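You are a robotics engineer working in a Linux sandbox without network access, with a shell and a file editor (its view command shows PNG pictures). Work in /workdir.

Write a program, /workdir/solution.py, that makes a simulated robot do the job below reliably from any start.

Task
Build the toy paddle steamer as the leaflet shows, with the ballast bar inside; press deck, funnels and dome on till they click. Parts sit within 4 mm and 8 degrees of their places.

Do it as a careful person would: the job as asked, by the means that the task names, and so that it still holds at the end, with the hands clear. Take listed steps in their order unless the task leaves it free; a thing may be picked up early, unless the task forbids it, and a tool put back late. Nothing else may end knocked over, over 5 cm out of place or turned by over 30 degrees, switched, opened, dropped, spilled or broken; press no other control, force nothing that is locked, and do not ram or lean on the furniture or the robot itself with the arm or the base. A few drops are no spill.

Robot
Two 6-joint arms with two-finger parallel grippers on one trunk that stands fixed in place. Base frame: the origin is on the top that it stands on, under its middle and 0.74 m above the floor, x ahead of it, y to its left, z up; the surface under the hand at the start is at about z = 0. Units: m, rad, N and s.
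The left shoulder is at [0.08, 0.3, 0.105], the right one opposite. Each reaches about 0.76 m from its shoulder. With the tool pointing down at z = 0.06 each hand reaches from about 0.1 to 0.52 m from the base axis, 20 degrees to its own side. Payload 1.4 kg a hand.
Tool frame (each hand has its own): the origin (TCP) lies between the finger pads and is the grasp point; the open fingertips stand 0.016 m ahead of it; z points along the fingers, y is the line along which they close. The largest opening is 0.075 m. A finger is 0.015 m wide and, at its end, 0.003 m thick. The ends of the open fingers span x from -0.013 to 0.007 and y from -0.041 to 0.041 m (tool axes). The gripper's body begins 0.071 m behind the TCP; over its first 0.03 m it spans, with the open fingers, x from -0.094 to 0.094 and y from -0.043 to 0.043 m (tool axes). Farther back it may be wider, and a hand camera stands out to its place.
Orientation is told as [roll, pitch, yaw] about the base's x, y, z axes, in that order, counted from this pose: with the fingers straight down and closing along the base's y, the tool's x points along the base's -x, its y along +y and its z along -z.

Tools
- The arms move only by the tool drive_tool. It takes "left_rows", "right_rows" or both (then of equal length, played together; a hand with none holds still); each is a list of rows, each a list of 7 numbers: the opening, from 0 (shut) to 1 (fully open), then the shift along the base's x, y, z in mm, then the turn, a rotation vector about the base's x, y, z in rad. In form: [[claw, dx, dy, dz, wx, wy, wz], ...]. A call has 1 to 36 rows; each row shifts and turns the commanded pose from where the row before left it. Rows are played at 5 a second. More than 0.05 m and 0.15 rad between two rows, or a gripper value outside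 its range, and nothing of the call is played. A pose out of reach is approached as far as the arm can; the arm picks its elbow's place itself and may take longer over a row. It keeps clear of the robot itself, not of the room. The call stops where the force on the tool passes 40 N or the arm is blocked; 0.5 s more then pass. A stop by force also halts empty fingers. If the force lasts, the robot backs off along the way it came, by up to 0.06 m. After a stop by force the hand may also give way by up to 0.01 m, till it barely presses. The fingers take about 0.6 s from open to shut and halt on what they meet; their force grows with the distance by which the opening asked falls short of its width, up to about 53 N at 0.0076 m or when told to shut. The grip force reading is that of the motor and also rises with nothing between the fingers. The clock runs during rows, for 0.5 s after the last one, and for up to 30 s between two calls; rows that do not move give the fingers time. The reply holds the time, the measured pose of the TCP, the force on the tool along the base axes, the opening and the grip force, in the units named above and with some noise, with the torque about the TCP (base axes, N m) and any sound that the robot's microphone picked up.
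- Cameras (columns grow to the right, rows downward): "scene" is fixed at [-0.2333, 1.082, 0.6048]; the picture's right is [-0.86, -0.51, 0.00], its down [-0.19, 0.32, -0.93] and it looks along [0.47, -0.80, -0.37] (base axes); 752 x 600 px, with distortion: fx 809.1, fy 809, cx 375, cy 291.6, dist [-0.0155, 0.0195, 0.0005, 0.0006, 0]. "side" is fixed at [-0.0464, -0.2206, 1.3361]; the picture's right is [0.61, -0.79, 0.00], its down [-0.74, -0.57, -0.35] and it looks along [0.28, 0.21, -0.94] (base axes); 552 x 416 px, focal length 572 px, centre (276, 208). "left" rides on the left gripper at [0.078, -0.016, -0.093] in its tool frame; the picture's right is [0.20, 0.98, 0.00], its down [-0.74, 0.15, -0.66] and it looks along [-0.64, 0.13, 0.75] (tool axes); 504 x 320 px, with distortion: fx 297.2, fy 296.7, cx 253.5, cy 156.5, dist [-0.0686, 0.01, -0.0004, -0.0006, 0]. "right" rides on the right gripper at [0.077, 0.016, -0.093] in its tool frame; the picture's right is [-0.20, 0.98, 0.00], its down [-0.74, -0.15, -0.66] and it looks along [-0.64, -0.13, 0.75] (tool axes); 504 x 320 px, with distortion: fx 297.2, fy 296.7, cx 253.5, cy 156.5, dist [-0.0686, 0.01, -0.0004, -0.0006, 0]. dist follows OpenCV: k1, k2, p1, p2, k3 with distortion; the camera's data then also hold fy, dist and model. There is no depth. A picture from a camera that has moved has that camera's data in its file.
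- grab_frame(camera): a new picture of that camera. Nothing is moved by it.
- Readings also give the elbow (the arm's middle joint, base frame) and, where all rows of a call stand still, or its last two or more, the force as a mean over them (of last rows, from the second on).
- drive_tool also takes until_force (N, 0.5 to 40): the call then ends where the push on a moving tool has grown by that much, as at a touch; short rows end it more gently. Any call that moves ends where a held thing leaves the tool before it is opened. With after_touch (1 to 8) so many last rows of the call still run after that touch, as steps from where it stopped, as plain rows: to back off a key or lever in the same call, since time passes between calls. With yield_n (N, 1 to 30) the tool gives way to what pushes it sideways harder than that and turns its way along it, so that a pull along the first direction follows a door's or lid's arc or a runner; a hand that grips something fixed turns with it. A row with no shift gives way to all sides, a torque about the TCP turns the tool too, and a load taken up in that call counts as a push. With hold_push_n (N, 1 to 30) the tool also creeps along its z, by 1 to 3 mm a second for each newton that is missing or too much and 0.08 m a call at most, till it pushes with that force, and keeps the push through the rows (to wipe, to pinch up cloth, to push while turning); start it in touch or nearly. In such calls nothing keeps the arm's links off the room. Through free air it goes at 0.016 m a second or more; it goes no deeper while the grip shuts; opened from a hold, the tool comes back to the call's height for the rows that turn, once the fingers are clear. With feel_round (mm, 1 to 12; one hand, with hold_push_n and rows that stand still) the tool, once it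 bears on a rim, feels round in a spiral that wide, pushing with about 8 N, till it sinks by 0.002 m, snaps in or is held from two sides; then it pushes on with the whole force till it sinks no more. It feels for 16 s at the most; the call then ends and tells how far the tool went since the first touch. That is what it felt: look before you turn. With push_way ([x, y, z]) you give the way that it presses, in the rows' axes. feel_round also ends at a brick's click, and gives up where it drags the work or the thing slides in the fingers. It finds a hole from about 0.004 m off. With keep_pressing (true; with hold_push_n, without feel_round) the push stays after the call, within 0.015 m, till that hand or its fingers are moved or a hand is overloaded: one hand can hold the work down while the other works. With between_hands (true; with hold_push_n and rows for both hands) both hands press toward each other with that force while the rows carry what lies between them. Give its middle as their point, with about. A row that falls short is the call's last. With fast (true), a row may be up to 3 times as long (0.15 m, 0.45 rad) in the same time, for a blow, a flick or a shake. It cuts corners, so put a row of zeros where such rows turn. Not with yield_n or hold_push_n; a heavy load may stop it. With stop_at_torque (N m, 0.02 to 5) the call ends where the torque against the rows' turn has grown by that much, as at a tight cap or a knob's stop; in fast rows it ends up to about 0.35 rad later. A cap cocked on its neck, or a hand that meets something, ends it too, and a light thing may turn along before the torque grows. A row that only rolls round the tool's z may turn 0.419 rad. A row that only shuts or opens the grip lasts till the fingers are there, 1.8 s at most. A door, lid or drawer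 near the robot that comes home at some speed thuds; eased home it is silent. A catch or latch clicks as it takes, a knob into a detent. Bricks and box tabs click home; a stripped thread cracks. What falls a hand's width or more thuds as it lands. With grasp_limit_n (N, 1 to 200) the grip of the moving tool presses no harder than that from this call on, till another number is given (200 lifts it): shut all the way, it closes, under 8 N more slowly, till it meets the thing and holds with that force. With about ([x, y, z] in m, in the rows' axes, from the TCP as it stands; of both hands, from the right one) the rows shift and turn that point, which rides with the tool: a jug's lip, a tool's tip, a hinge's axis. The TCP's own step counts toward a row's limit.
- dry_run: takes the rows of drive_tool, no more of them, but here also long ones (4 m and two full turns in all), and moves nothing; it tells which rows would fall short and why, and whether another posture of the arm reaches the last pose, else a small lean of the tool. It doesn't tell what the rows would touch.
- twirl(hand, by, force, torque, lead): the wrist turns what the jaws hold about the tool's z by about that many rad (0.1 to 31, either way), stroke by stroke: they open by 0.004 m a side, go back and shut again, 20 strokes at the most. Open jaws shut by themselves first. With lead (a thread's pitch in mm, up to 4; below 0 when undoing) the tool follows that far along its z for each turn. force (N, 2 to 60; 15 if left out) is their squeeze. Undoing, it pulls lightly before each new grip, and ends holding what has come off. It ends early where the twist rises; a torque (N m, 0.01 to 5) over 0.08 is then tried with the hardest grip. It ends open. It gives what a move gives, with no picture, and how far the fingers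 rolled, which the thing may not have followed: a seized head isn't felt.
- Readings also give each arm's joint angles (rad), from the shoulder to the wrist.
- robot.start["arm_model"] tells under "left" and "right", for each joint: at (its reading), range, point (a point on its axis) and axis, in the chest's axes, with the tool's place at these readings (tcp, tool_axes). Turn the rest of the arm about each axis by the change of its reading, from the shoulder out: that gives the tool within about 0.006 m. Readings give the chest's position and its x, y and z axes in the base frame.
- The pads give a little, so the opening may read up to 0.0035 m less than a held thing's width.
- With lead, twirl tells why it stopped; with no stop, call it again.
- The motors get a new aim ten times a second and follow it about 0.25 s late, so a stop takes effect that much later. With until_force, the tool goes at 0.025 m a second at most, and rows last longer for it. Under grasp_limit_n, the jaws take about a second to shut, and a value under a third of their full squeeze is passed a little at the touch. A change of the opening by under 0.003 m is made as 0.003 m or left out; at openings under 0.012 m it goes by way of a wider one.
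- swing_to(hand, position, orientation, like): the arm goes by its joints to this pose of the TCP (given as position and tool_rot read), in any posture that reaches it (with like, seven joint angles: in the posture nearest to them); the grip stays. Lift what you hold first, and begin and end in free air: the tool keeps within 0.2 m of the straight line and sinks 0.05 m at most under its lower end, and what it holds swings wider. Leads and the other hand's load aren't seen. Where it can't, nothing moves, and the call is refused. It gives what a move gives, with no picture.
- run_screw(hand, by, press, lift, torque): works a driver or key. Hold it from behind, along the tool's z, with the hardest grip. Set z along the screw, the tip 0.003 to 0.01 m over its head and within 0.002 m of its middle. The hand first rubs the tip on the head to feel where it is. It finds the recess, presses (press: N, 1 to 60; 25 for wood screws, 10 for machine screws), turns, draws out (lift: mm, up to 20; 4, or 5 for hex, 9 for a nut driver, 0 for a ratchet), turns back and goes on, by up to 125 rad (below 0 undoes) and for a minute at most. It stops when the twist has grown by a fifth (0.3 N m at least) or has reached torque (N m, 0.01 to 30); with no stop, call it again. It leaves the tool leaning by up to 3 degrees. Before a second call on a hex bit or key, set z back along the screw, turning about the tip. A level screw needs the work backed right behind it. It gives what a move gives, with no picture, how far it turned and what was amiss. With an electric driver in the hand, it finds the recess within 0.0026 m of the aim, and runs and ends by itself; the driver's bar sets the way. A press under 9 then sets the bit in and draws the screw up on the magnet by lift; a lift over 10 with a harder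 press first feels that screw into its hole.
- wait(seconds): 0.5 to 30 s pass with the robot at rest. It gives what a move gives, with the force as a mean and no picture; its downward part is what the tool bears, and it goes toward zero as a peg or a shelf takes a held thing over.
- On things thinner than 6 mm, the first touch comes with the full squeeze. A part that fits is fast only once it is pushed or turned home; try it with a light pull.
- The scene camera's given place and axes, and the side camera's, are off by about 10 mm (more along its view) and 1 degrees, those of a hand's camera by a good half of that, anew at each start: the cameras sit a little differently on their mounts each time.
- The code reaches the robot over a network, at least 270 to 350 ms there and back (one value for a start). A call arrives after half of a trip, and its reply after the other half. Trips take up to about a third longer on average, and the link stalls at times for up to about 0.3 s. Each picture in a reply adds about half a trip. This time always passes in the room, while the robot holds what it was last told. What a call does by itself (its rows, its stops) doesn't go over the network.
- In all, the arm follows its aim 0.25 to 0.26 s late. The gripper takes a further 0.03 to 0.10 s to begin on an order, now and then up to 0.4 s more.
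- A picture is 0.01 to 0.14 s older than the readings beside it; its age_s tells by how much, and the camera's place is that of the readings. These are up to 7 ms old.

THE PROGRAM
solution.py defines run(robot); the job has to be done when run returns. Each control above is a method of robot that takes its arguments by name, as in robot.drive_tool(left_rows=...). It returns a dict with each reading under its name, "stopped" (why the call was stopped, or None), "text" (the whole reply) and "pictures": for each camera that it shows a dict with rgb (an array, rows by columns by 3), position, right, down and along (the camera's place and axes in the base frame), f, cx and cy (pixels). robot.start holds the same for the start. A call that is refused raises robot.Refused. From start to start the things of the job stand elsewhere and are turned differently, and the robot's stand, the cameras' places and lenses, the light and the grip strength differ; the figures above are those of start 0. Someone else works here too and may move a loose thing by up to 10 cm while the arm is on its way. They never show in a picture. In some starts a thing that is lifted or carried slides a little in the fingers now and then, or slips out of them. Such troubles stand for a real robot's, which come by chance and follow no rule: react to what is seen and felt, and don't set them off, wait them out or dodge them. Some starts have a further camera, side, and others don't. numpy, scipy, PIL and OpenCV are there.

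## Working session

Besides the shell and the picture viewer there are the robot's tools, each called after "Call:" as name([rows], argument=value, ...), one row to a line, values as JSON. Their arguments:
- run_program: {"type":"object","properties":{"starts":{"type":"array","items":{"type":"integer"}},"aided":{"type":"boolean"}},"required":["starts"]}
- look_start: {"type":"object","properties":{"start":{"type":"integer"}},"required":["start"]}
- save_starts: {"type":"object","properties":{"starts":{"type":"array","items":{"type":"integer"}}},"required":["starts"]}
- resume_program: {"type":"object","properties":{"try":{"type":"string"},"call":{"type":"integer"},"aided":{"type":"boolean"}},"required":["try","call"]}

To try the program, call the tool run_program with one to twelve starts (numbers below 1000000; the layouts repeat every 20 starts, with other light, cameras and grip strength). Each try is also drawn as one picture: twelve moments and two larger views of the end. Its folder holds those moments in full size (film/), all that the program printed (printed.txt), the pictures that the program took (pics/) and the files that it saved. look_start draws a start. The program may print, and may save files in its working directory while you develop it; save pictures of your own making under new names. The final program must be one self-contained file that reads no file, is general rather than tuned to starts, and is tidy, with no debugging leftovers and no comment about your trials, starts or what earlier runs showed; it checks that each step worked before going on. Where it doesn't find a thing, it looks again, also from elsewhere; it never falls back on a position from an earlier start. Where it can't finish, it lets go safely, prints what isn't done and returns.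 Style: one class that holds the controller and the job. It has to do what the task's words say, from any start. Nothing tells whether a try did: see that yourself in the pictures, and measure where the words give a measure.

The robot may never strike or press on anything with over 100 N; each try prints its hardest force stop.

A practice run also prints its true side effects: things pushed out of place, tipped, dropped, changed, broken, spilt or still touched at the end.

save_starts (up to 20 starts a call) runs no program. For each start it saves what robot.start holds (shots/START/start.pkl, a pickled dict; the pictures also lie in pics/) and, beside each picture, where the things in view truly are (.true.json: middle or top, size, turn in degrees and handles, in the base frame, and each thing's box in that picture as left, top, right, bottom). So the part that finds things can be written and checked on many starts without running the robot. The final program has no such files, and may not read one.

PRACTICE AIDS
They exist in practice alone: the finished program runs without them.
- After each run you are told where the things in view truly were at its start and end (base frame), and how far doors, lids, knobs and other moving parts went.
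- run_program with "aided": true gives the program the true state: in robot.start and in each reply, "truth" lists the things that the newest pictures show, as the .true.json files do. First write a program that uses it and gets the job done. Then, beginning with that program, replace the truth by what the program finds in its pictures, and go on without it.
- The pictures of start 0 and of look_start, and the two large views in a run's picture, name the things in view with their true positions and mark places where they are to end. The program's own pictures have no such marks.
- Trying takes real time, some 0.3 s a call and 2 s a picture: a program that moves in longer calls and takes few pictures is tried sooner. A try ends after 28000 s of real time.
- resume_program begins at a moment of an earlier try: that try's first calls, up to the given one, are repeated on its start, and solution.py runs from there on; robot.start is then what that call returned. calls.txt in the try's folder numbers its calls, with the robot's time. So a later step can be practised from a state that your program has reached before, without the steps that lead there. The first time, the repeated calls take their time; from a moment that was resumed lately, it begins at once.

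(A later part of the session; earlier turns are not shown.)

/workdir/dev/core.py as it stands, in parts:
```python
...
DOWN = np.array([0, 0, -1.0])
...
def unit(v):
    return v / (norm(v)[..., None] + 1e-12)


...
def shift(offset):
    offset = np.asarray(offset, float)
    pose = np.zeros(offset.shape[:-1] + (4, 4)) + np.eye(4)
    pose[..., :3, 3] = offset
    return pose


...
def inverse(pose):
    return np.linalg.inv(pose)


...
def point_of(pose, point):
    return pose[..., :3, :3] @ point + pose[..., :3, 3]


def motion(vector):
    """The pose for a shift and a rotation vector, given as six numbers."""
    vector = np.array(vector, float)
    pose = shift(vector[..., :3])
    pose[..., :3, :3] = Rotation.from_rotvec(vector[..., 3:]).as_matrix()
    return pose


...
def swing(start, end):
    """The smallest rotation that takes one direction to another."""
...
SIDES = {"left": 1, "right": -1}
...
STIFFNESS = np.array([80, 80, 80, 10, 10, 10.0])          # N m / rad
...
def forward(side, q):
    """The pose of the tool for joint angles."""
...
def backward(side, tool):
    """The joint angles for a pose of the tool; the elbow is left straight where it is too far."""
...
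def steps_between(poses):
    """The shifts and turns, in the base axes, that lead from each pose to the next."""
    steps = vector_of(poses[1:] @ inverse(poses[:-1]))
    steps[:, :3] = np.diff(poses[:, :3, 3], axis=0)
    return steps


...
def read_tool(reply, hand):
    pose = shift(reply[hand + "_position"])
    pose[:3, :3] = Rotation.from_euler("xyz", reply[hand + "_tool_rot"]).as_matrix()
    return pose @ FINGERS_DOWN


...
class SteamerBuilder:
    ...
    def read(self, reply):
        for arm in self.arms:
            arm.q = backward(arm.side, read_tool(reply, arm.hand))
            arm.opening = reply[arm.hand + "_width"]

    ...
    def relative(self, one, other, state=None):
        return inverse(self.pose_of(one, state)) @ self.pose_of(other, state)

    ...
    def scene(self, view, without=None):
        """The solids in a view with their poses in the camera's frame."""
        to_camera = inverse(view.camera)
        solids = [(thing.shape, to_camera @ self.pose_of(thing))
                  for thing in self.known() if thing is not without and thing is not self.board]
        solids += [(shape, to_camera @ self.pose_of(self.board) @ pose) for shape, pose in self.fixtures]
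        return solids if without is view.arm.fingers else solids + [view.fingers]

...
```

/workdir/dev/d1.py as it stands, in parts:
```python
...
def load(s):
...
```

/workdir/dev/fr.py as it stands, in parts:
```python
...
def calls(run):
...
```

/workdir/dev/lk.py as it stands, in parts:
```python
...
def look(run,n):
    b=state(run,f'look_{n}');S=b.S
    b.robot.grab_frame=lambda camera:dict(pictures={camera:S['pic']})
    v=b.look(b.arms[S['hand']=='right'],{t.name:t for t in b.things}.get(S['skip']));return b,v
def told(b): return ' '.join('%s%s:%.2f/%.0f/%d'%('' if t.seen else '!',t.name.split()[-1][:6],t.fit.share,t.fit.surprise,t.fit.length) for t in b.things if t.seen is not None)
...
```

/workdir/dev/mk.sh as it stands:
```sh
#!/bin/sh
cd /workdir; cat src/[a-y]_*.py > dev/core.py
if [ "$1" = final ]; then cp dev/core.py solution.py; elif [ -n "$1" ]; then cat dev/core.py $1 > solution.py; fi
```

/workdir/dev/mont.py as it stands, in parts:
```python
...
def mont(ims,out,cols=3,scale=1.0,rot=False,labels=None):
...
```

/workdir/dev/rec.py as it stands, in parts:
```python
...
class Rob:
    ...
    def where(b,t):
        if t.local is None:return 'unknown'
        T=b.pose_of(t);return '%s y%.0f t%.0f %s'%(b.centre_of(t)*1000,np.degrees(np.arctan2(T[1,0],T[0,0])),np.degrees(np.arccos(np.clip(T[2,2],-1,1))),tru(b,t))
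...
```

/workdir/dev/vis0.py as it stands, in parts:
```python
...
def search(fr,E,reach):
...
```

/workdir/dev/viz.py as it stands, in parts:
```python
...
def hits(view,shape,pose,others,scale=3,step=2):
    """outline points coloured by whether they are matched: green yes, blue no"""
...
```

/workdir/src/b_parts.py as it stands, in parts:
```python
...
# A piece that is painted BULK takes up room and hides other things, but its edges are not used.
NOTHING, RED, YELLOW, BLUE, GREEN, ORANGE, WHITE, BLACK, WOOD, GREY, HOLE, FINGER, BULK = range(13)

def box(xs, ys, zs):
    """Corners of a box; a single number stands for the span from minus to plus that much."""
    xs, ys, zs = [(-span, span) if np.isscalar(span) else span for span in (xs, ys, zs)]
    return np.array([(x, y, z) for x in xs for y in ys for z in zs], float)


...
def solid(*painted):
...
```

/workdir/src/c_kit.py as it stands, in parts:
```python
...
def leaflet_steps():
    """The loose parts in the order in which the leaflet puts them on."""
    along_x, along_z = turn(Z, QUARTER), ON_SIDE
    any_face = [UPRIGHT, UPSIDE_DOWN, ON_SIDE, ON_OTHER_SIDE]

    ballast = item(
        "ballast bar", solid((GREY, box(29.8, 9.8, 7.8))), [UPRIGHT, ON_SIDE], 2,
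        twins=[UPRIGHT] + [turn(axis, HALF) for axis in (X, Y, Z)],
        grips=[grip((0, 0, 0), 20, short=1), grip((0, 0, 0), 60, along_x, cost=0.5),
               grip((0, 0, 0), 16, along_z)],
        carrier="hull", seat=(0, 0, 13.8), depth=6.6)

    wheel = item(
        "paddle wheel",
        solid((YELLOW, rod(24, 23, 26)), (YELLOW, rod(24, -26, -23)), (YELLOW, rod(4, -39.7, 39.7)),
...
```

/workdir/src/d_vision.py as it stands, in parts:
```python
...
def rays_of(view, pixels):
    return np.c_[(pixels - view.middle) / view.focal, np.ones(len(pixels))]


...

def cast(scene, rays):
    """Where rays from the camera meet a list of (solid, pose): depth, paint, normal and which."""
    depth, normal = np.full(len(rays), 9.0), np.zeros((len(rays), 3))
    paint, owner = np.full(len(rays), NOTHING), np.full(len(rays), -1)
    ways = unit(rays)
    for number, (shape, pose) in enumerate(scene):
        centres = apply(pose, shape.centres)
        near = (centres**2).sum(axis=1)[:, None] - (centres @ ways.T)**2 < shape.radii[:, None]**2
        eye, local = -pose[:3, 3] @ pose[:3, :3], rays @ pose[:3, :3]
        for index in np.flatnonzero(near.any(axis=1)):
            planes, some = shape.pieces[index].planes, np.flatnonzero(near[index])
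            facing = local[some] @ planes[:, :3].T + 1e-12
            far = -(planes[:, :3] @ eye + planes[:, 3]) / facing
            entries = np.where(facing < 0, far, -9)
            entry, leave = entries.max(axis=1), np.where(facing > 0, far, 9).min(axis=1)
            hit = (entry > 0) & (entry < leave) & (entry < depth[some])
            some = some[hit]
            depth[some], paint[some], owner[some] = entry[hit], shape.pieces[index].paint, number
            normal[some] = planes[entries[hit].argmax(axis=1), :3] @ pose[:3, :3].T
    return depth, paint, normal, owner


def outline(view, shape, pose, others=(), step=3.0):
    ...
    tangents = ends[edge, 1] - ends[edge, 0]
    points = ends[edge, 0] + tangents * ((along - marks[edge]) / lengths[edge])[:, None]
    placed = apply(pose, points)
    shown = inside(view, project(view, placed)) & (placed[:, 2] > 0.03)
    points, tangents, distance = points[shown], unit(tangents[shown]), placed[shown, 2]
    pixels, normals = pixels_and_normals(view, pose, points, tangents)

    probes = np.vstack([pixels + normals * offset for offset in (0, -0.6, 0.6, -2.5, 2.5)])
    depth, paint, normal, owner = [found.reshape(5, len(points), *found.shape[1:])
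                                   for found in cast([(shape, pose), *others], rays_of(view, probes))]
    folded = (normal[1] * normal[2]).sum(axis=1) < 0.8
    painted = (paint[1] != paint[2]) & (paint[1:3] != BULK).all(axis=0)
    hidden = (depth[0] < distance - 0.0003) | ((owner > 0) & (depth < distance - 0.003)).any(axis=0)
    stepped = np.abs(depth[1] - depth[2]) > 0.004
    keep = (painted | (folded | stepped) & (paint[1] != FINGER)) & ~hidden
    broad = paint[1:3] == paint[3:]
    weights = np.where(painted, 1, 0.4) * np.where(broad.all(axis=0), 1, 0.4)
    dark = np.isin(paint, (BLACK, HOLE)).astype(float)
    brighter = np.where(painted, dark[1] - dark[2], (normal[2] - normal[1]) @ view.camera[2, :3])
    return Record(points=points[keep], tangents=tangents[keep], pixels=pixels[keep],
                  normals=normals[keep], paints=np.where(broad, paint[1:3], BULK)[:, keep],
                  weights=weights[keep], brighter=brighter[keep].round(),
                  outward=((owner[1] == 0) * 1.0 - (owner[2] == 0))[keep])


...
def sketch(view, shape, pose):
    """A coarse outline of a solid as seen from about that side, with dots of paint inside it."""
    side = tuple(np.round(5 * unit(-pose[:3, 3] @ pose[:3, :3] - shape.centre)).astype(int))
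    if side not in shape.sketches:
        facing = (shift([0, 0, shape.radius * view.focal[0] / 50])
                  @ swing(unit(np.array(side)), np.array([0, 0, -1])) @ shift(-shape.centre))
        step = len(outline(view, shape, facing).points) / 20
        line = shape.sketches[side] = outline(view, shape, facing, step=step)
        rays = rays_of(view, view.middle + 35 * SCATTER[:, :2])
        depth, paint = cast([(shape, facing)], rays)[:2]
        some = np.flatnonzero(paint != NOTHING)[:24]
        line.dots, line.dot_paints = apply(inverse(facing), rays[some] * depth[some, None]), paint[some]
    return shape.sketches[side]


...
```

View /workdir/v/a.png

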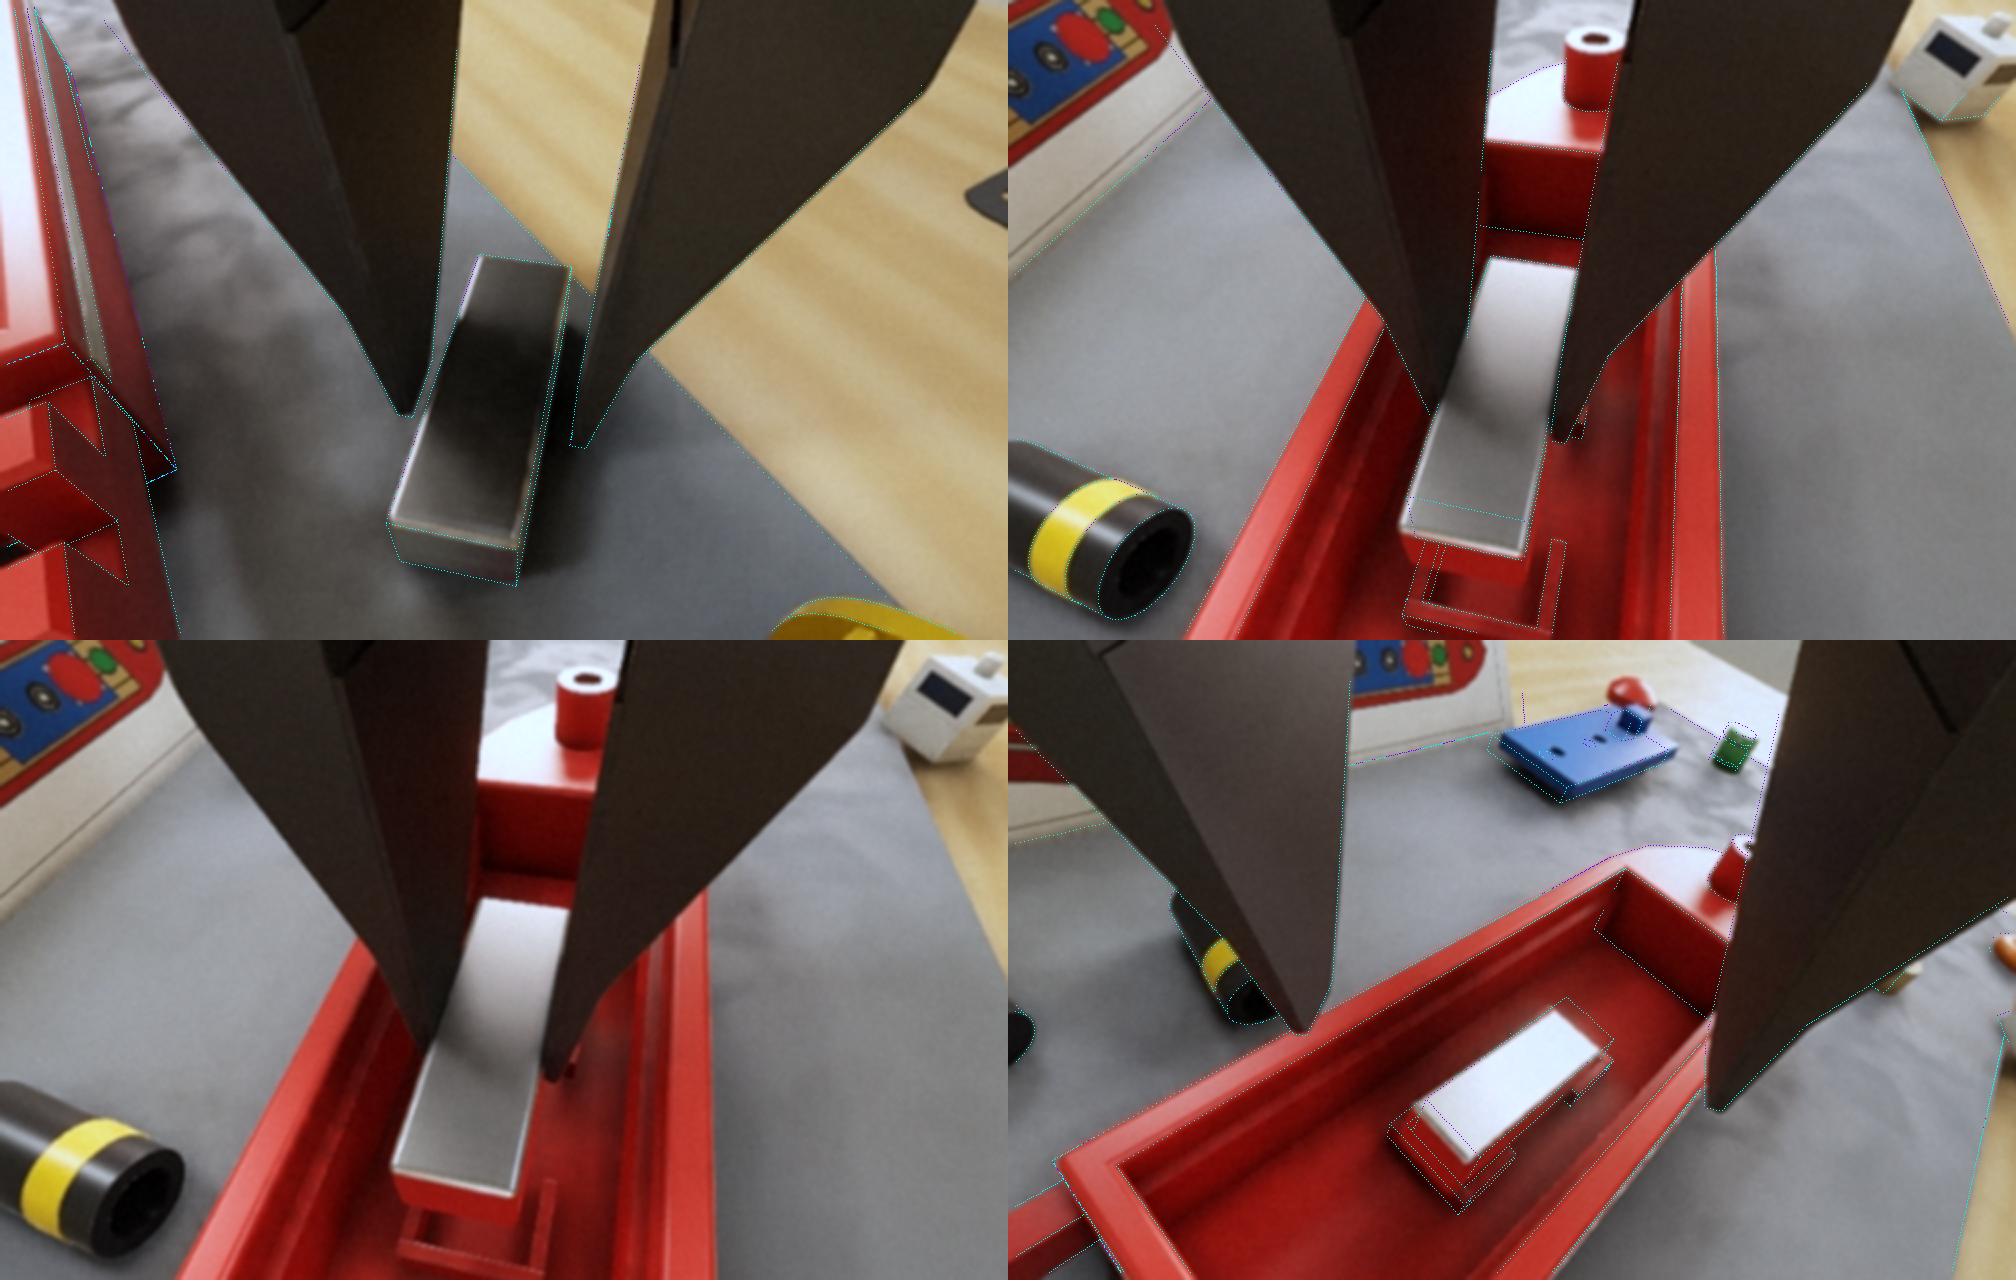

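```bash
cd /workdir/dev; python3 - <<'E'
import pickle,numpy as np,cv2
L=pickle.load(open('../runs/010_start0/fr.pkl','rb'))
im=np.full((6*150,1500,3),255,np.uint8)
for j in range(6):
    y0=75+150*j
    for g in(-30,-20,-10,0,10,20,30):cv2.line(im,(0,int(y0-g*2.3)),(1500,int(y0-g*2.3)),(200,200,200) if g else (100,100,100))
    for a,c in((0,(0,0,255)),(1,(255,0,0))):
        P=np.array([(10*i+5,y0-2300*(l[1]-l[2][a])[j]) for i,l in enumerate(L)]).astype(np.int32)
        cv2.polylines(im,[P],False,c,1,cv2.LINE_AA)
        for p in P:cv2.circle(im,tuple(p),2,c,-1)
for i in range(1,len(L)):
    if L[i][0]!=L[i-1][0]:cv2.line(im,(10*i,0),(10*i,900),(0,150,0));cv2.putText(im,str(L[i][0]),(10*i+3,14),0,.5,(0,0,0))
cv2.imwrite('../v/b.png',im)
E
```

```text
(no output)
```

View /workdir/v/b.png

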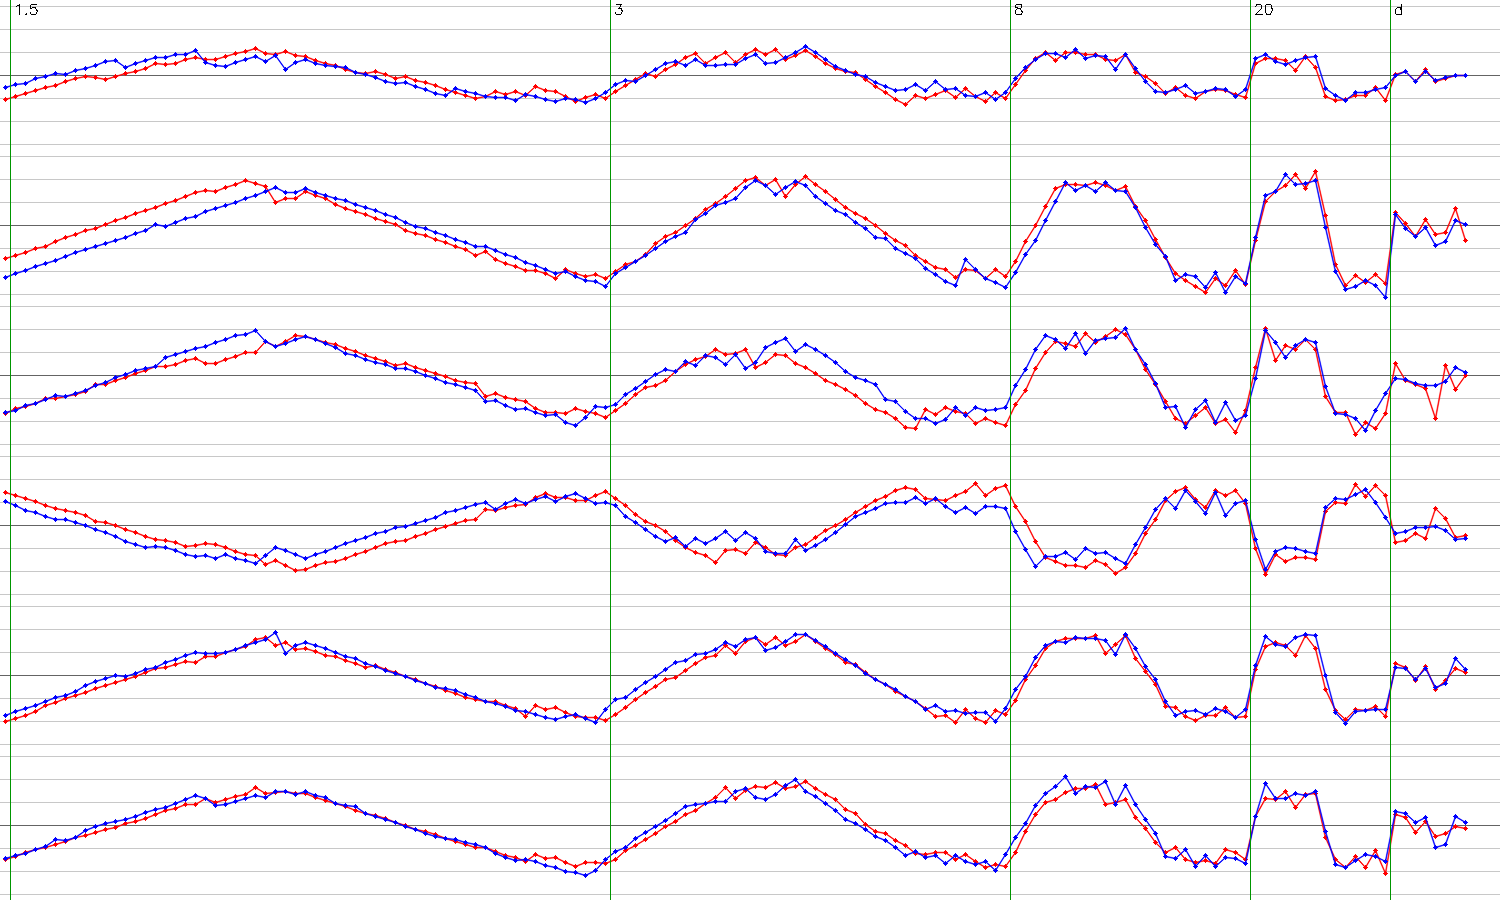

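```bash
cd /workdir/dev; cat > fr2.py <<'E'
import pickle,sys
from core import *
np.set_printoptions(precision=1,suppress=True,linewidth=200)
run=sys.argv[1]
C=pickle.load(open(f'/workdir/runs/{run}/calls.pkl','rb'))
S=pickle.load(open('/workdir/shots/0/start.pkl','rb'))
cmd={h:read_tool(S,h) for h in SIDES}
for n,name,kw,r in C[:66]+C[168:]:
    for h,s in SIDES.items():
        if h+'_rows' in kw:
            c0=backward(s,cmd[h])
            for row in kw[h+'_rows']:
                p=cmd[h][:3,3]+np.array(row[1:4])/1000;cmd[h]=motion([0,0,0,*row[4:]])@cmd[h];cmd[h][:3,3]=p
            q=backward(s,read_tool(r,h));lead=backward(s,cmd[h])-q
            J=np.array([steps_between(forward(s,np.array([q,q+1e-5*e])))[0]/1e-5 for e in np.eye(6)])
            tau=-J@np.r_[r[h+'_force'],r[h+'_moment']]/STIFFNESS
            print(n,h[0],len(kw[h+'_rows']),'lead',' '.join('%6.1f'%x for x in lead*1000),'| minus torque',' '.join('%6.1f'%x for x in (lead-tau)*1000))
E
python3 fr2.py 009_start0
```

```text
1 l 6 lead  -12.3    3.5    9.2  -18.3    7.1  -14.3 | minus torque   -6.1   -2.8   -5.6  -77.2  -30.8   -3.5
2 r 6 lead   -7.0    2.6   11.0  -17.2   10.2  -17.5 | minus torque   -6.4   -6.7   -1.7  -41.1   -3.2   -7.2
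3 l 15 lead   12.2  -15.7   21.6  -27.3  -24.0   29.9 | minus torque   -2.7  -16.8    6.2  -98.6   -2.8   50.2
5 l 2 lead    6.4    7.7   17.8  -18.7  -21.3    9.9 | minus torque   -2.0    0.8    7.0  -38.4  -19.1   15.1
7 l 36 lead    9.3    4.5  -17.4   15.4   27.9  -18.4 | minus torque   -4.1    8.3    0.5   61.1  -30.8   12.5
9 l 24 lead  -13.6    9.5  -18.7  -19.4  -24.6   14.4 | minus torque   -9.7   17.7    7.6  130.7  -34.4    9.5
10 r 15 lead    7.7  -12.5   12.7  -14.4  -24.8   27.3 | minus torque   -5.3  -15.6   -6.0  -94.8  -17.2   46.5
12 r 2 lead    6.1   11.7  -15.8  -10.1  -21.5   16.7 | minus torque    4.9   12.8   -5.2   42.3   19.3    1.0
14 r 36 lead    8.5    4.6  -16.8   10.6   29.5  -25.3 | minus torque   -7.2    8.1    2.5   63.3  -25.6    5.4
16 r 24 lead   -9.1   12.0  -19.6  -13.9  -19.5   16.6 | minus torque   -4.6   19.4   -0.2   90.9  -32.0   10.6
17 l 14 lead    7.2  -14.1   21.4  -21.9  -28.0   23.7 | minus torque  -11.2  -16.7    2.5 -103.5   -1.4   46.5
19 l 36 lead    7.8    3.7  -15.1   14.8   28.3  -23.5 | minus torque   -3.6    7.3    3.4   60.0  -35.4    7.8
21 l 9 lead  -13.3   12.9  -19.0  -16.4  -21.5   12.2 | minus torque  -11.8   23.1    7.3  129.4  -45.0   25.2
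22 l 2 lead  -12.1    9.0  -11.2  -15.7  -12.0    8.0 | minus torque  -10.3   20.9   20.6  158.7  -35.6   31.6
24 l 18 lead   -0.8    3.1  -12.0   14.0   10.9   16.0 | minus torque   -4.6   17.4   16.5  130.3   44.1  -13.4
26 l 9 lead   -4.4   -9.3  -15.4  -23.0  -19.8  -21.4 | minus torque   -2.8   -1.5   -7.1   -4.2  -30.4   -8.5
27 r 14 lead    2.2  -10.5   11.9  -13.0  -29.8   19.1 | minus torque   -8.7  -15.9   -6.2  -79.0  -28.7   31.8
29 r 36 lead    0.5    2.0  -19.0    8.4   26.5  -32.5 | minus torque  -11.8    5.1   -2.9   47.8  -24.1   -5.0
31 r 10 lead   -7.6    9.2  -19.5   16.6  -22.0   18.5 | minus torque  -10.4   24.8   12.7  212.2  -32.0   44.4
32 r 2 lead  -11.4    8.7  -13.3   12.4  -21.7   12.5 | minus torque  -10.8   -1.7  -26.8  -48.1  -12.8    4.2
34 r 21 lead    5.4  -29.5   12.3   -9.8   16.3   21.8 | minus torque   -6.1  -44.7  -24.9 -235.3   32.8   54.6
36 l 2 lead   -5.4   -9.3  -15.6  -20.7  -18.6  -11.7 | minus torque   -5.4    1.4   -1.7   21.5  -19.2   -5.8
37 r 14 lead  -10.8   -8.5    4.8   19.1  -20.3  -31.4 | minus torque   -6.9  -16.7  -15.9  -91.9  -38.3  -17.1
38 l 19 lead    3.0   15.0    7.0   11.9   29.4  -27.4 | minus torque   -4.5    9.8    3.0    5.7   51.3   -8.3
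40 l 9 lead   -3.2  -16.6   21.8  -27.9   25.2  -11.3 | minus torque    3.9  -17.6    8.6  -69.8   48.6  -30.5
42 l 35 lead  -10.5   -6.8    6.6  -14.4  -25.4   20.0 | minus torque  -15.4  -10.8  -12.2  -88.6  -43.5   36.5
44 l 7 lead  -16.0   16.3  -22.5   15.1   15.5    5.9 | minus torque   -5.1   20.6   -6.6   68.2   22.6  -24.0
46 l 4 lead   -9.5   16.4  -25.0   19.2  -20.3  -23.7 | minus torque    6.0   27.0   -3.2   94.3    9.1  -39.8
48 l 19 lead    3.3   -8.6  -29.1  -17.9   11.2  -23.4 | minus torque   -0.2    5.1  -12.6   21.6   20.9  -18.9
49 r 2 lead   -9.4   -4.0   -2.4   15.8  -14.9  -16.1 | minus torque   -7.4   -8.4  -19.9  -93.5  -22.5   -6.1
50 r 18 lead   -0.7   15.4    4.5   14.0   22.2  -36.9 | minus torque   -4.7    6.3   -5.8   -7.7   54.7  -25.3
52 r 9 lead   -1.9  -14.1   11.7  -16.3   23.6    4.9 | minus torque    6.0  -15.7   -4.0  -65.1   59.6  -22.0
54 r 35 lead  -13.6   -6.3    4.6   -0.5  -27.0    7.5 | minus torque  -24.5  -10.9  -18.5  -92.1  -37.7   32.1
56 r 7 lead   -9.7   18.7  -27.1   20.6   16.9    6.0 | minus torque    1.3   24.7   -6.4   92.2   35.1  -23.9
58 r 4 lead    3.7   15.4  -34.8   22.6   15.5  -11.2 | minus torque   19.3   22.9  -11.7  124.8   27.1  -25.6
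60 r 19 lead    3.7  -10.0  -28.4  -12.1   13.5  -28.4 | minus torque   -0.9    4.2  -13.4   12.1   27.2  -23.6
61 l 11 lead    1.8   22.1    5.8  -15.2  -20.1  -26.0 | minus torque   -3.1   19.1    1.2    1.2    9.8  -21.1
62 l 2 lead    2.2   21.4    5.1  -13.9  -17.4  -23.1 | minus torque   -2.7   15.4   -5.4  -14.0   13.3  -16.8
64 l 18 lead   -0.6   12.8   12.0  -11.7   14.2    5.5 | minus torque   -2.1    9.1    6.0  -10.3   17.9   -4.5
66 l 18 lead  -16.6  -10.9    5.9   -5.0  -15.7  -29.5 | minus torque  -12.2  -15.8  -11.5  -79.0  -20.4  -38.5
169 l 14 lead -544.7 -103.3  611.8 -326.1 -629.9 -1491.0 | minus torque -542.5  -92.9  623.9 -297.2 -631.1 -1496.8
170 r 9 lead    2.0    9.0    8.9   -8.2   21.3   17.2 | minus torque   -0.2    6.4    5.3    9.5   37.9    4.2
171 r 2 lead    1.6   11.2    7.7   -9.7    1.7    5.3 | minus torque   -2.1    0.3    2.9   27.7    9.2    1.6
173 r 22 lead    0.5    9.8   10.1   -7.5  -13.5    8.2 | minus torque    0.3    4.7    6.3   25.9   -9.0   -5.8
175 r 14 lead  -14.1   -2.1  -28.1  -10.3   10.6  -29.9 | minus torque   -8.0    8.9  -14.4   26.3  -29.3  -13.1
176 l 33 lead   12.1 -161.8  884.5 -335.3  104.9 -887.8 | minus torque   11.4 -169.1  881.3 -330.7  103.0 -877.2
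```

```bash
cd /workdir; sed -n '1,8p' runs/010_start0/calls.txt | cut -c1-400; cd dev; python3 - <<'E'
import pickle,numpy as np
np.set_printoptions(precision=1,suppress=True,linewidth=200)
L=pickle.load(open('../runs/010_start0/fr.pkl','rb'))
for l in L[:34]:print('%5.1f'%(l[1][0]*1000),l[2][0]*1000,l[2][1]*1000)
C=pickle.load(open('/workdir/runs/009_start0/calls.pkl','rb'))
np.set_printoptions(precision=3)
print(np.array(C[20][2]['left_rows']));print(np.array(C[23][2]['left_rows'])[:5])
E
```

```text
1 2.1 s drive_tool
2 3.7 s drive_tool
3 5.2 s drive_tool
4 6.4 s drive_tool
5 7.6 s drive_tool
6 8.9 s drive_tool
7 10.1 s drive_tool
8 11.3 s drive_tool
-40.0 [-29.2 -25.5 -23.3  25.7 -19.7 -25.2] [-34.6 -17.1 -23.9  29.7 -22.3 -25.6]
-38.5 [-29.  -25.1 -23.8  25.7 -19.6 -24.9] [-34.4 -17.4 -23.2  30.2 -22.5 -25.4]
-37.0 [-29.  -25.2 -23.2  25.3 -19.6 -24.9] [-33.5 -17.2 -23.8  30.6 -22.3 -24.4]
-35.5 [-29.  -25.2 -23.2  25.3 -19.6 -24.9] [-34.1 -17.4 -23.2  30.2 -22.4 -25.1]
-34.0 [-28.3 -24.5 -23.6  25.6 -20.7 -24.2] [-33.5 -17.3 -23.3  30.2 -22.3 -24.4]
-32.5 [-28.  -25.4 -22.2  25.1 -20.6 -23.9] [-33.1 -17.1 -23.4  30.3 -22.7 -26.1]
-31.0 [-28.  -25.5 -21.6  24.7 -20.6 -23.9] [-31.3 -17.4 -21.5  28.5 -22.2 -24.3]
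-29.5 [-28.  -25.6 -21.1  24.3 -20.6 -23.9] [-31.3 -17.4 -21.5  28.5 -22.2 -24.3]
-28.0 [-27.4 -25.6 -20.6  23.8 -20.4 -23.3] [-30.8 -17.5 -21.4  28.2 -23.6 -25.8]
-26.5 [-25.5 -25.  -22.6  25.1 -20.4 -23.4] [-30.8 -17.1 -21.8  28.3 -23.6 -25.8]
-25.0 [-22.9 -25.4 -20.9  23.9 -20.3 -22.9] [-30.8 -17.1 -21.8  28.3 -23.6 -25.8]
-23.5 [-22.6 -25.3 -21.   23.9 -20.2 -22.6] [-29.9 -16.9 -22.4  28.7 -23.3 -24.9]
-22.0 [-22.6 -25.3 -21.   23.9 -20.2 -22.6] [-25.4 -16.7 -22.4  29.  -21.3 -24.4]
-20.5 [-22.  -25.3 -21.   23.8 -20.  -22. ] [-25.4 -16.7 -22.4  29.  -21.3 -24.4]
-19.0 [-22.  -25.3 -21.   23.8 -20.  -22. ] [-25.4 -16.8 -21.9  28.6 -21.3 -24.4]
-17.5 [-22.3 -25.3 -21.   23.9 -20.1 -22.3] [-25.2 -17.8 -21.1  26.8 -20.7 -24.3]
-16.0 [-20.6 -25.2 -19.6  22.6 -19.2 -22.5] [-23.5 -15.5 -23.5  25.7 -21.2 -23.7]
-14.5 [-19.6 -25.2 -19.1  22.2 -19.  -21.6] [-23.5 -15.5 -23.5  25.7 -21.2 -23.7]
-13.0 [-19.9 -25.3 -19.1  22.2 -19.1 -21.9] [-21.9 -15.7 -23.3  25.7 -21.3 -24.1]
-11.5 [-19.2 -25.7 -18.5  20.4 -17.1 -20.4] [-22.3 -15.4 -23.2  25.4 -21.4 -24.5]
-10.0 [-16.7 -24.9 -15.1  18.1 -18.  -21.7] [-15.2 -15.8 -22.3  23.2 -19.1 -21.7]
 -8.5 [-15.2 -23.2 -13.5  16.9 -16.7 -18.2] [-12.4 -15.7 -22.4  23.1 -17.9 -17. ]
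 -7.0 [-14.9 -23.2 -13.5  16.9 -16.7 -17.9] [-10.9 -15.6 -22.4  20.  -16.7 -15.8]
 -5.5 [-14.9 -23.2 -13.5  16.9 -16.7 -17.9] [-10.9 -15.2 -22.8  20.1 -16.7 -15.8]
 -4.0 [-14.3 -23.1 -13.6  16.9 -16.5 -17.3] [-10.6 -15.4 -21.8  19.2 -16.6 -15.5]
 -2.5 [-13.9 -20.4 -12.4  15.9 -17.7 -18.6] [-10.6 -15.4 -21.8  19.2 -16.6 -15.5]
 -1.0 [-10.1 -17.7 -15.6  18.2 -17.3 -14.8] [ -7.  -15.7 -15.7  14.4 -16.2 -12.9]
  0.5 [ -8.3  -9.5 -11.8  14.8 -12.4 -13.5] [ -8.  -16.  -11.9   9.4 -18.1 -13.9]
  2.0 [ -8.3  -9.3 -12.7  15.6 -12.1 -12.6] [ -0.6 -12.  -11.7   9.2  -7.5 -12.5]
  3.5 [ -4.8  -8.2 -13.5  16.4  -7.7 -10.1] [ -1.9 -10.8 -11.8   9.5  -9.3  -9.8]
  5.0 [ -2.9  -9.5 -11.9  14.1  -6.7  -8.5] [ -1.6 -10.8 -11.9   9.5  -9.2  -9.5]
  3.5 [ -2.9  -9.5 -11.9  14.1  -6.7  -8.5] [ -1.6 -10.8 -11.9   9.5  -9.2  -9.5]
  2.0 [ -2.9  -9.5 -11.9  14.1  -6.7  -8.5] [ -1.9 -10.8 -11.8   9.5  -9.3  -9.8]
  0.5 [ -3.5  -8.2 -12.7  15.5  -7.4  -8.9] [ -3.2 -11.1 -11.5   9.4  -9.1  -9.1]
[[  0.027   4.85   -3.379 -12.065  -0.097   0.066   0.05 ]
 [  0.027   4.769  -4.537 -11.291  -0.098   0.063   0.05 ]
 [  0.027   4.9    -5.599 -10.333  -0.1     0.06    0.05 ]
 [  0.027   5.228  -6.523  -9.207  -0.101   0.057   0.05 ]
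 [  0.027   5.73   -7.268  -7.933  -0.102   0.054   0.049]
 [  0.027   6.378  -7.799  -6.531  -0.103   0.052   0.048]
 [  0.027   7.138  -8.086  -5.025  -0.104   0.049   0.047]
 [  0.027   7.974  -8.105  -3.44   -0.105   0.046   0.045]
 [  0.027   0.      0.      0.     -0.     -0.      0.   ]]
[[ 1.    -7.619 -1.192 -1.66  -0.028  0.022  0.129]
 [ 1.    -8.029 -1.853 -1.595 -0.028  0.022  0.129]
 [ 1.    -8.343 -2.551 -1.506 -0.028  0.022  0.129]
 [ 1.    -8.555 -3.272 -1.394 -0.028  0.022  0.129]
 [ 1.    -8.664 -4.003 -1.262 -0.027  0.021  0.129]]
```

```bash
cd /workdir/dev; cat > fr3.py <<'E'
import pickle,sys
from core import *
np.set_printoptions(precision=1,suppress=True,linewidth=200)
for run,st in(('009_start0',0),('009_start21',1),('010_start0',0)):
  C=pickle.load(open(f'/workdir/runs/{run}/calls.pkl','rb'))
  S=pickle.load(open(f'/workdir/shots/{st}/start.pkl','rb'))
  for dm,dr in((9,9),(0,9),(1,9),(9,3),(0,3),(1,3),(1,4)):
    cmd={h:read_tool(S,h) for h in SIDES};L=[]
    for n,name,kw,r in C[:153]:
        h,s='left',1
        if h+'_rows' in kw:
            for row in kw[h+'_rows']:
                p=cmd[h][:3,3]+np.round(row[1:4],dm)/1000;cmd[h]=motion([0,0,0,*np.round(row[4:],dr)])@cmd[h];cmd[h][:3,3]=p
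            q=backward(s,read_tool(r,h));L.append(backward(s,cmd[h])-q)
    L=np.array(L)[30:]*1000
    print(run,dm,dr,'mid',np.percentile(L,[15,85],axis=0).mean(0),'sd',np.abs(L).std(0))
E
python3 fr3.py
```

```text
009_start0 9 9 mid [-7.  -0.9 -2.  -2.3 -0.3 -6.4] sd [5.6 9.2 6.5 5.2 5.  8.6]
009_start0 0 9 mid [-17.3  -0.1   9.8  -9.2  -0.9 -21.2] sd [10.1 11.8 13.  11.4  5.1 15.4]
009_start0 1 9 mid [-2.5 -0.8 -2.9 -2.2 -0.1 -1.3] sd [2.8 8.4 7.  5.2 5.  5.5]
009_start0 9 3 mid [-8.   9.5 -5.7  2.3 -4.1 -5.2] sd [ 6.7 11.1 11.   8.9  7.6  7.5]
009_start0 0 3 mid [-16.4   8.1   0.8   1.7  -4.7 -19.4] sd [11.3 12.2 16.1 13.7  7.9 16. ]
009_start0 1 3 mid [-4.  10.3 -6.5  3.7 -3.6  0.8] sd [ 4.  11.4 11.4  9.2  7.5  5.3]
009_start0 1 4 mid [-2.4 -0.6 -3.2 -2.2 -0.1 -0.9] sd [2.8 8.4 7.2 5.4 5.  5.3]
009_start21 9 9 mid [-2.5  4.   0.8 -0.2  0.8 -4.6] sd [4.4 9.8 7.5 5.9 5.2 6.3]
009_start21 0 9 mid [-13.4  26.8 -21.4  -3.1   1.2 -17.4] sd [11.4 19.6 26.1 13.9  5.4 13.3]
009_start21 1 9 mid [ 1.3  4.7  1.7 -3.5  0.8 -0.5] sd [3.6 9.2 6.1 5.6 5.2 4.5]
009_start21 9 3 mid [-8.3  3.2  2.4 -5.3 -7.9  4.4] sd [6.7 7.2 6.2 6.3 7.4 8.3]
009_start21 0 3 mid [-17.4  24.3 -15.5  -5.7  -7.7  -4. ] sd [11.6 18.3 21.2 12.9  7.2 12.6]
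009_start21 1 3 mid [-5.   4.8  5.9 -7.2 -7.8  8. ] sd [ 5.6  7.5  7.2  6.9  7.4 10.5]
009_start21 1 4 mid [ 1.4  5.3  1.4 -4.   1.  -0.2] sd [3.7 8.7 6.  5.7 5.3 4.5]Traceback (most recent call last):
  File "/workdir/dev/fr3.py", line 5, in <module>
    C=pickle.load(open(f'/workdir/runs/{run}/calls.pkl','rb'))
                  ~~~~^^^^^^^^^^^^^^^^^^^^^^^^^^^^^^^^^^^^^^^
FileNotFoundError: [Errno 2] No such file or directory: '/workdir/runs/010_start0/calls.pkl'
```

```bash
cd /workdir; python3 - <<'E'
def sub(p,a,b):
    s=open(p).read();assert a in s,(p,a);open(p,'w').write(s.replace(a,b))
sub('src/b_parts.py','''NOTHING, RED, YELLOW, BLUE, GREEN, ORANGE, WHITE, BLACK, WOOD, GREY, HOLE, FINGER, BULK = range(13)''',
'''# STEEL is grey where it faces up; its sides mirror whatever is near.
(NOTHING, RED, YELLOW, BLUE, GREEN, ORANGE, WHITE, BLACK, WOOD, GREY, STEEL, HOLE, FINGER,
 BULK) = range(14)''')
sub('src/c_kit.py','solid((GREY, box(29.8','solid((STEEL, box(29.8')
sub('src/d_vision.py','def cast(scene, rays):','def cast(view, scene, rays):')
sub('src/d_vision.py','''    return depth, paint, normal, owner
''','''    paint[(paint == STEEL) & (normal @ view.camera[2, :3] > 0.7)] = GREY
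    return depth, paint, normal, owner
''')
sub('src/d_vision.py','''    depth, paint, normal, owner = [found.reshape(5, len(points), *found.shape[1:])
                                   for found in cast([(shape, pose), *others], rays_of(view, probes))]''','''    met = cast(view, [(shape, pose), *others], rays_of(view, probes))
    depth, paint, normal, owner = [found.reshape(5, len(points), *found.shape[1:]) for found in met]''')
sub('src/d_vision.py','''    weights = np.where(painted, 1, 0.4) * np.where(broad.all(axis=0), 1, 0.4)
''','''    mirrored = (paint[1:3] == STEEL).any(axis=0) & (paint[1:3] != GREY).all(axis=0)
    weights = np.where(painted & ~mirrored, 1, 0.4) * np.where(broad.all(axis=0), 1, 0.4)
''')
sub('src/d_vision.py','''    if side not in shape.sketches:
        facing = (shift([0, 0, shape.radius * view.focal[0] / 50])
                  @ swing(unit(np.array(side)), np.array([0, 0, -1])) @ shift(-shape.centre))
''','''    key = side, np.argmax(np.abs((view.camera @ pose)[2, :3]))
    if key not in shape.sketches:
        facing = (shift([0, 0, shape.radius * view.focal[0] / 50])
                  @ swing(unit(np.array(side)), DOWN) @ shift(-shape.centre))
        view = Record(**{**vars(view), "camera": view.camera @ pose @ inverse(facing)})
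''')
sub('src/d_vision.py','shape.sketches[side]','shape.sketches[key]')
sub('src/d_vision.py','cast([(shape, facing)], rays)','cast(view, [(shape, facing)], rays)')
open('dev/ed.py','w').write('''def sub(p,a,b):
    p='/workdir/'+p;s=open(p).read();assert a in s,(p,a);open(p,'w').write(s.replace(a,b))
def fn(p,name,new):
    """replace a whole def"""
    import re
    p='/workdir/'+p;s=open(p).read();m=re.search(r'^( *)def %s\\(.*?(?=^\\n+(?: {0,%%d}\\S|\\Z)|\\Z)'%name%len(re.search(r'^( *)def %s\\('%name,s,re.M)[1]),s,re.M|re.S)
    open(p,'w').write(s[:m.start()]+(new.strip('\\n')+'\\n'+s[m.end():] if new else s[m.end():].lstrip('\\n')))
''')
E
sh dev/mk.sh; cd dev; export OMP_NUM_THREADS=1; python3 - <<'E'
from lk import *
ims=[]
for run,n,t in(('009_start0',78,'ballast'),('009_start21',81,'ballast'),('009_start0',116,'hull'),('009_start0',125,'hull'),('009_start0',168,'deck'),('009_start0',128,'paddle')):
    b,v=look(run,n);print(told(b));t=b.by[t]
    if v.arm.load:print((point_of(b.relative(v.arm,v.arm.load),v.arm.load.shape.centre)-point_of(b.S['arms'][0]['hold'],v.arm.load.shape.centre))*1000)
    ims.append(hits(v,t.shape,t.fit.pose,b.scene(v,t),2)[:640,:660])
mont(ims,'../v/a.png',3,1,rot=True)
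E
```

```text
hull:0.90/13/315 bar:0.85/9/103 funnel:0.77/3/135
[0.1  0.01 1.32]
hull:0.91/9/284 bar:0.77/7/101 funnel:0.80/9/22 funnel:0.62/1/31
[ 0.45 -0.03  0.96]
hull:0.64/4/208 !bar:0.40/2/50 wheel:0.70/3/125 deck:0.69/0/91 cabin:1.00/5/17 funnel:0.78/2/116
[ 0.06 -0.2   1.15]
hull:0.63/3/334 !bar:0.35/1/48 wheel:0.62/0/120 deck:0.63/0/96 cabin:1.00/0/14 funnel:0.77/1/111 funnel:0.77/1/18
hull:0.82/5/398 deck:0.64/3/189
hull:0.73/2/412 wheel:0.63/0/95 deck:0.73/4/117 cabin:0.98/4/283
```

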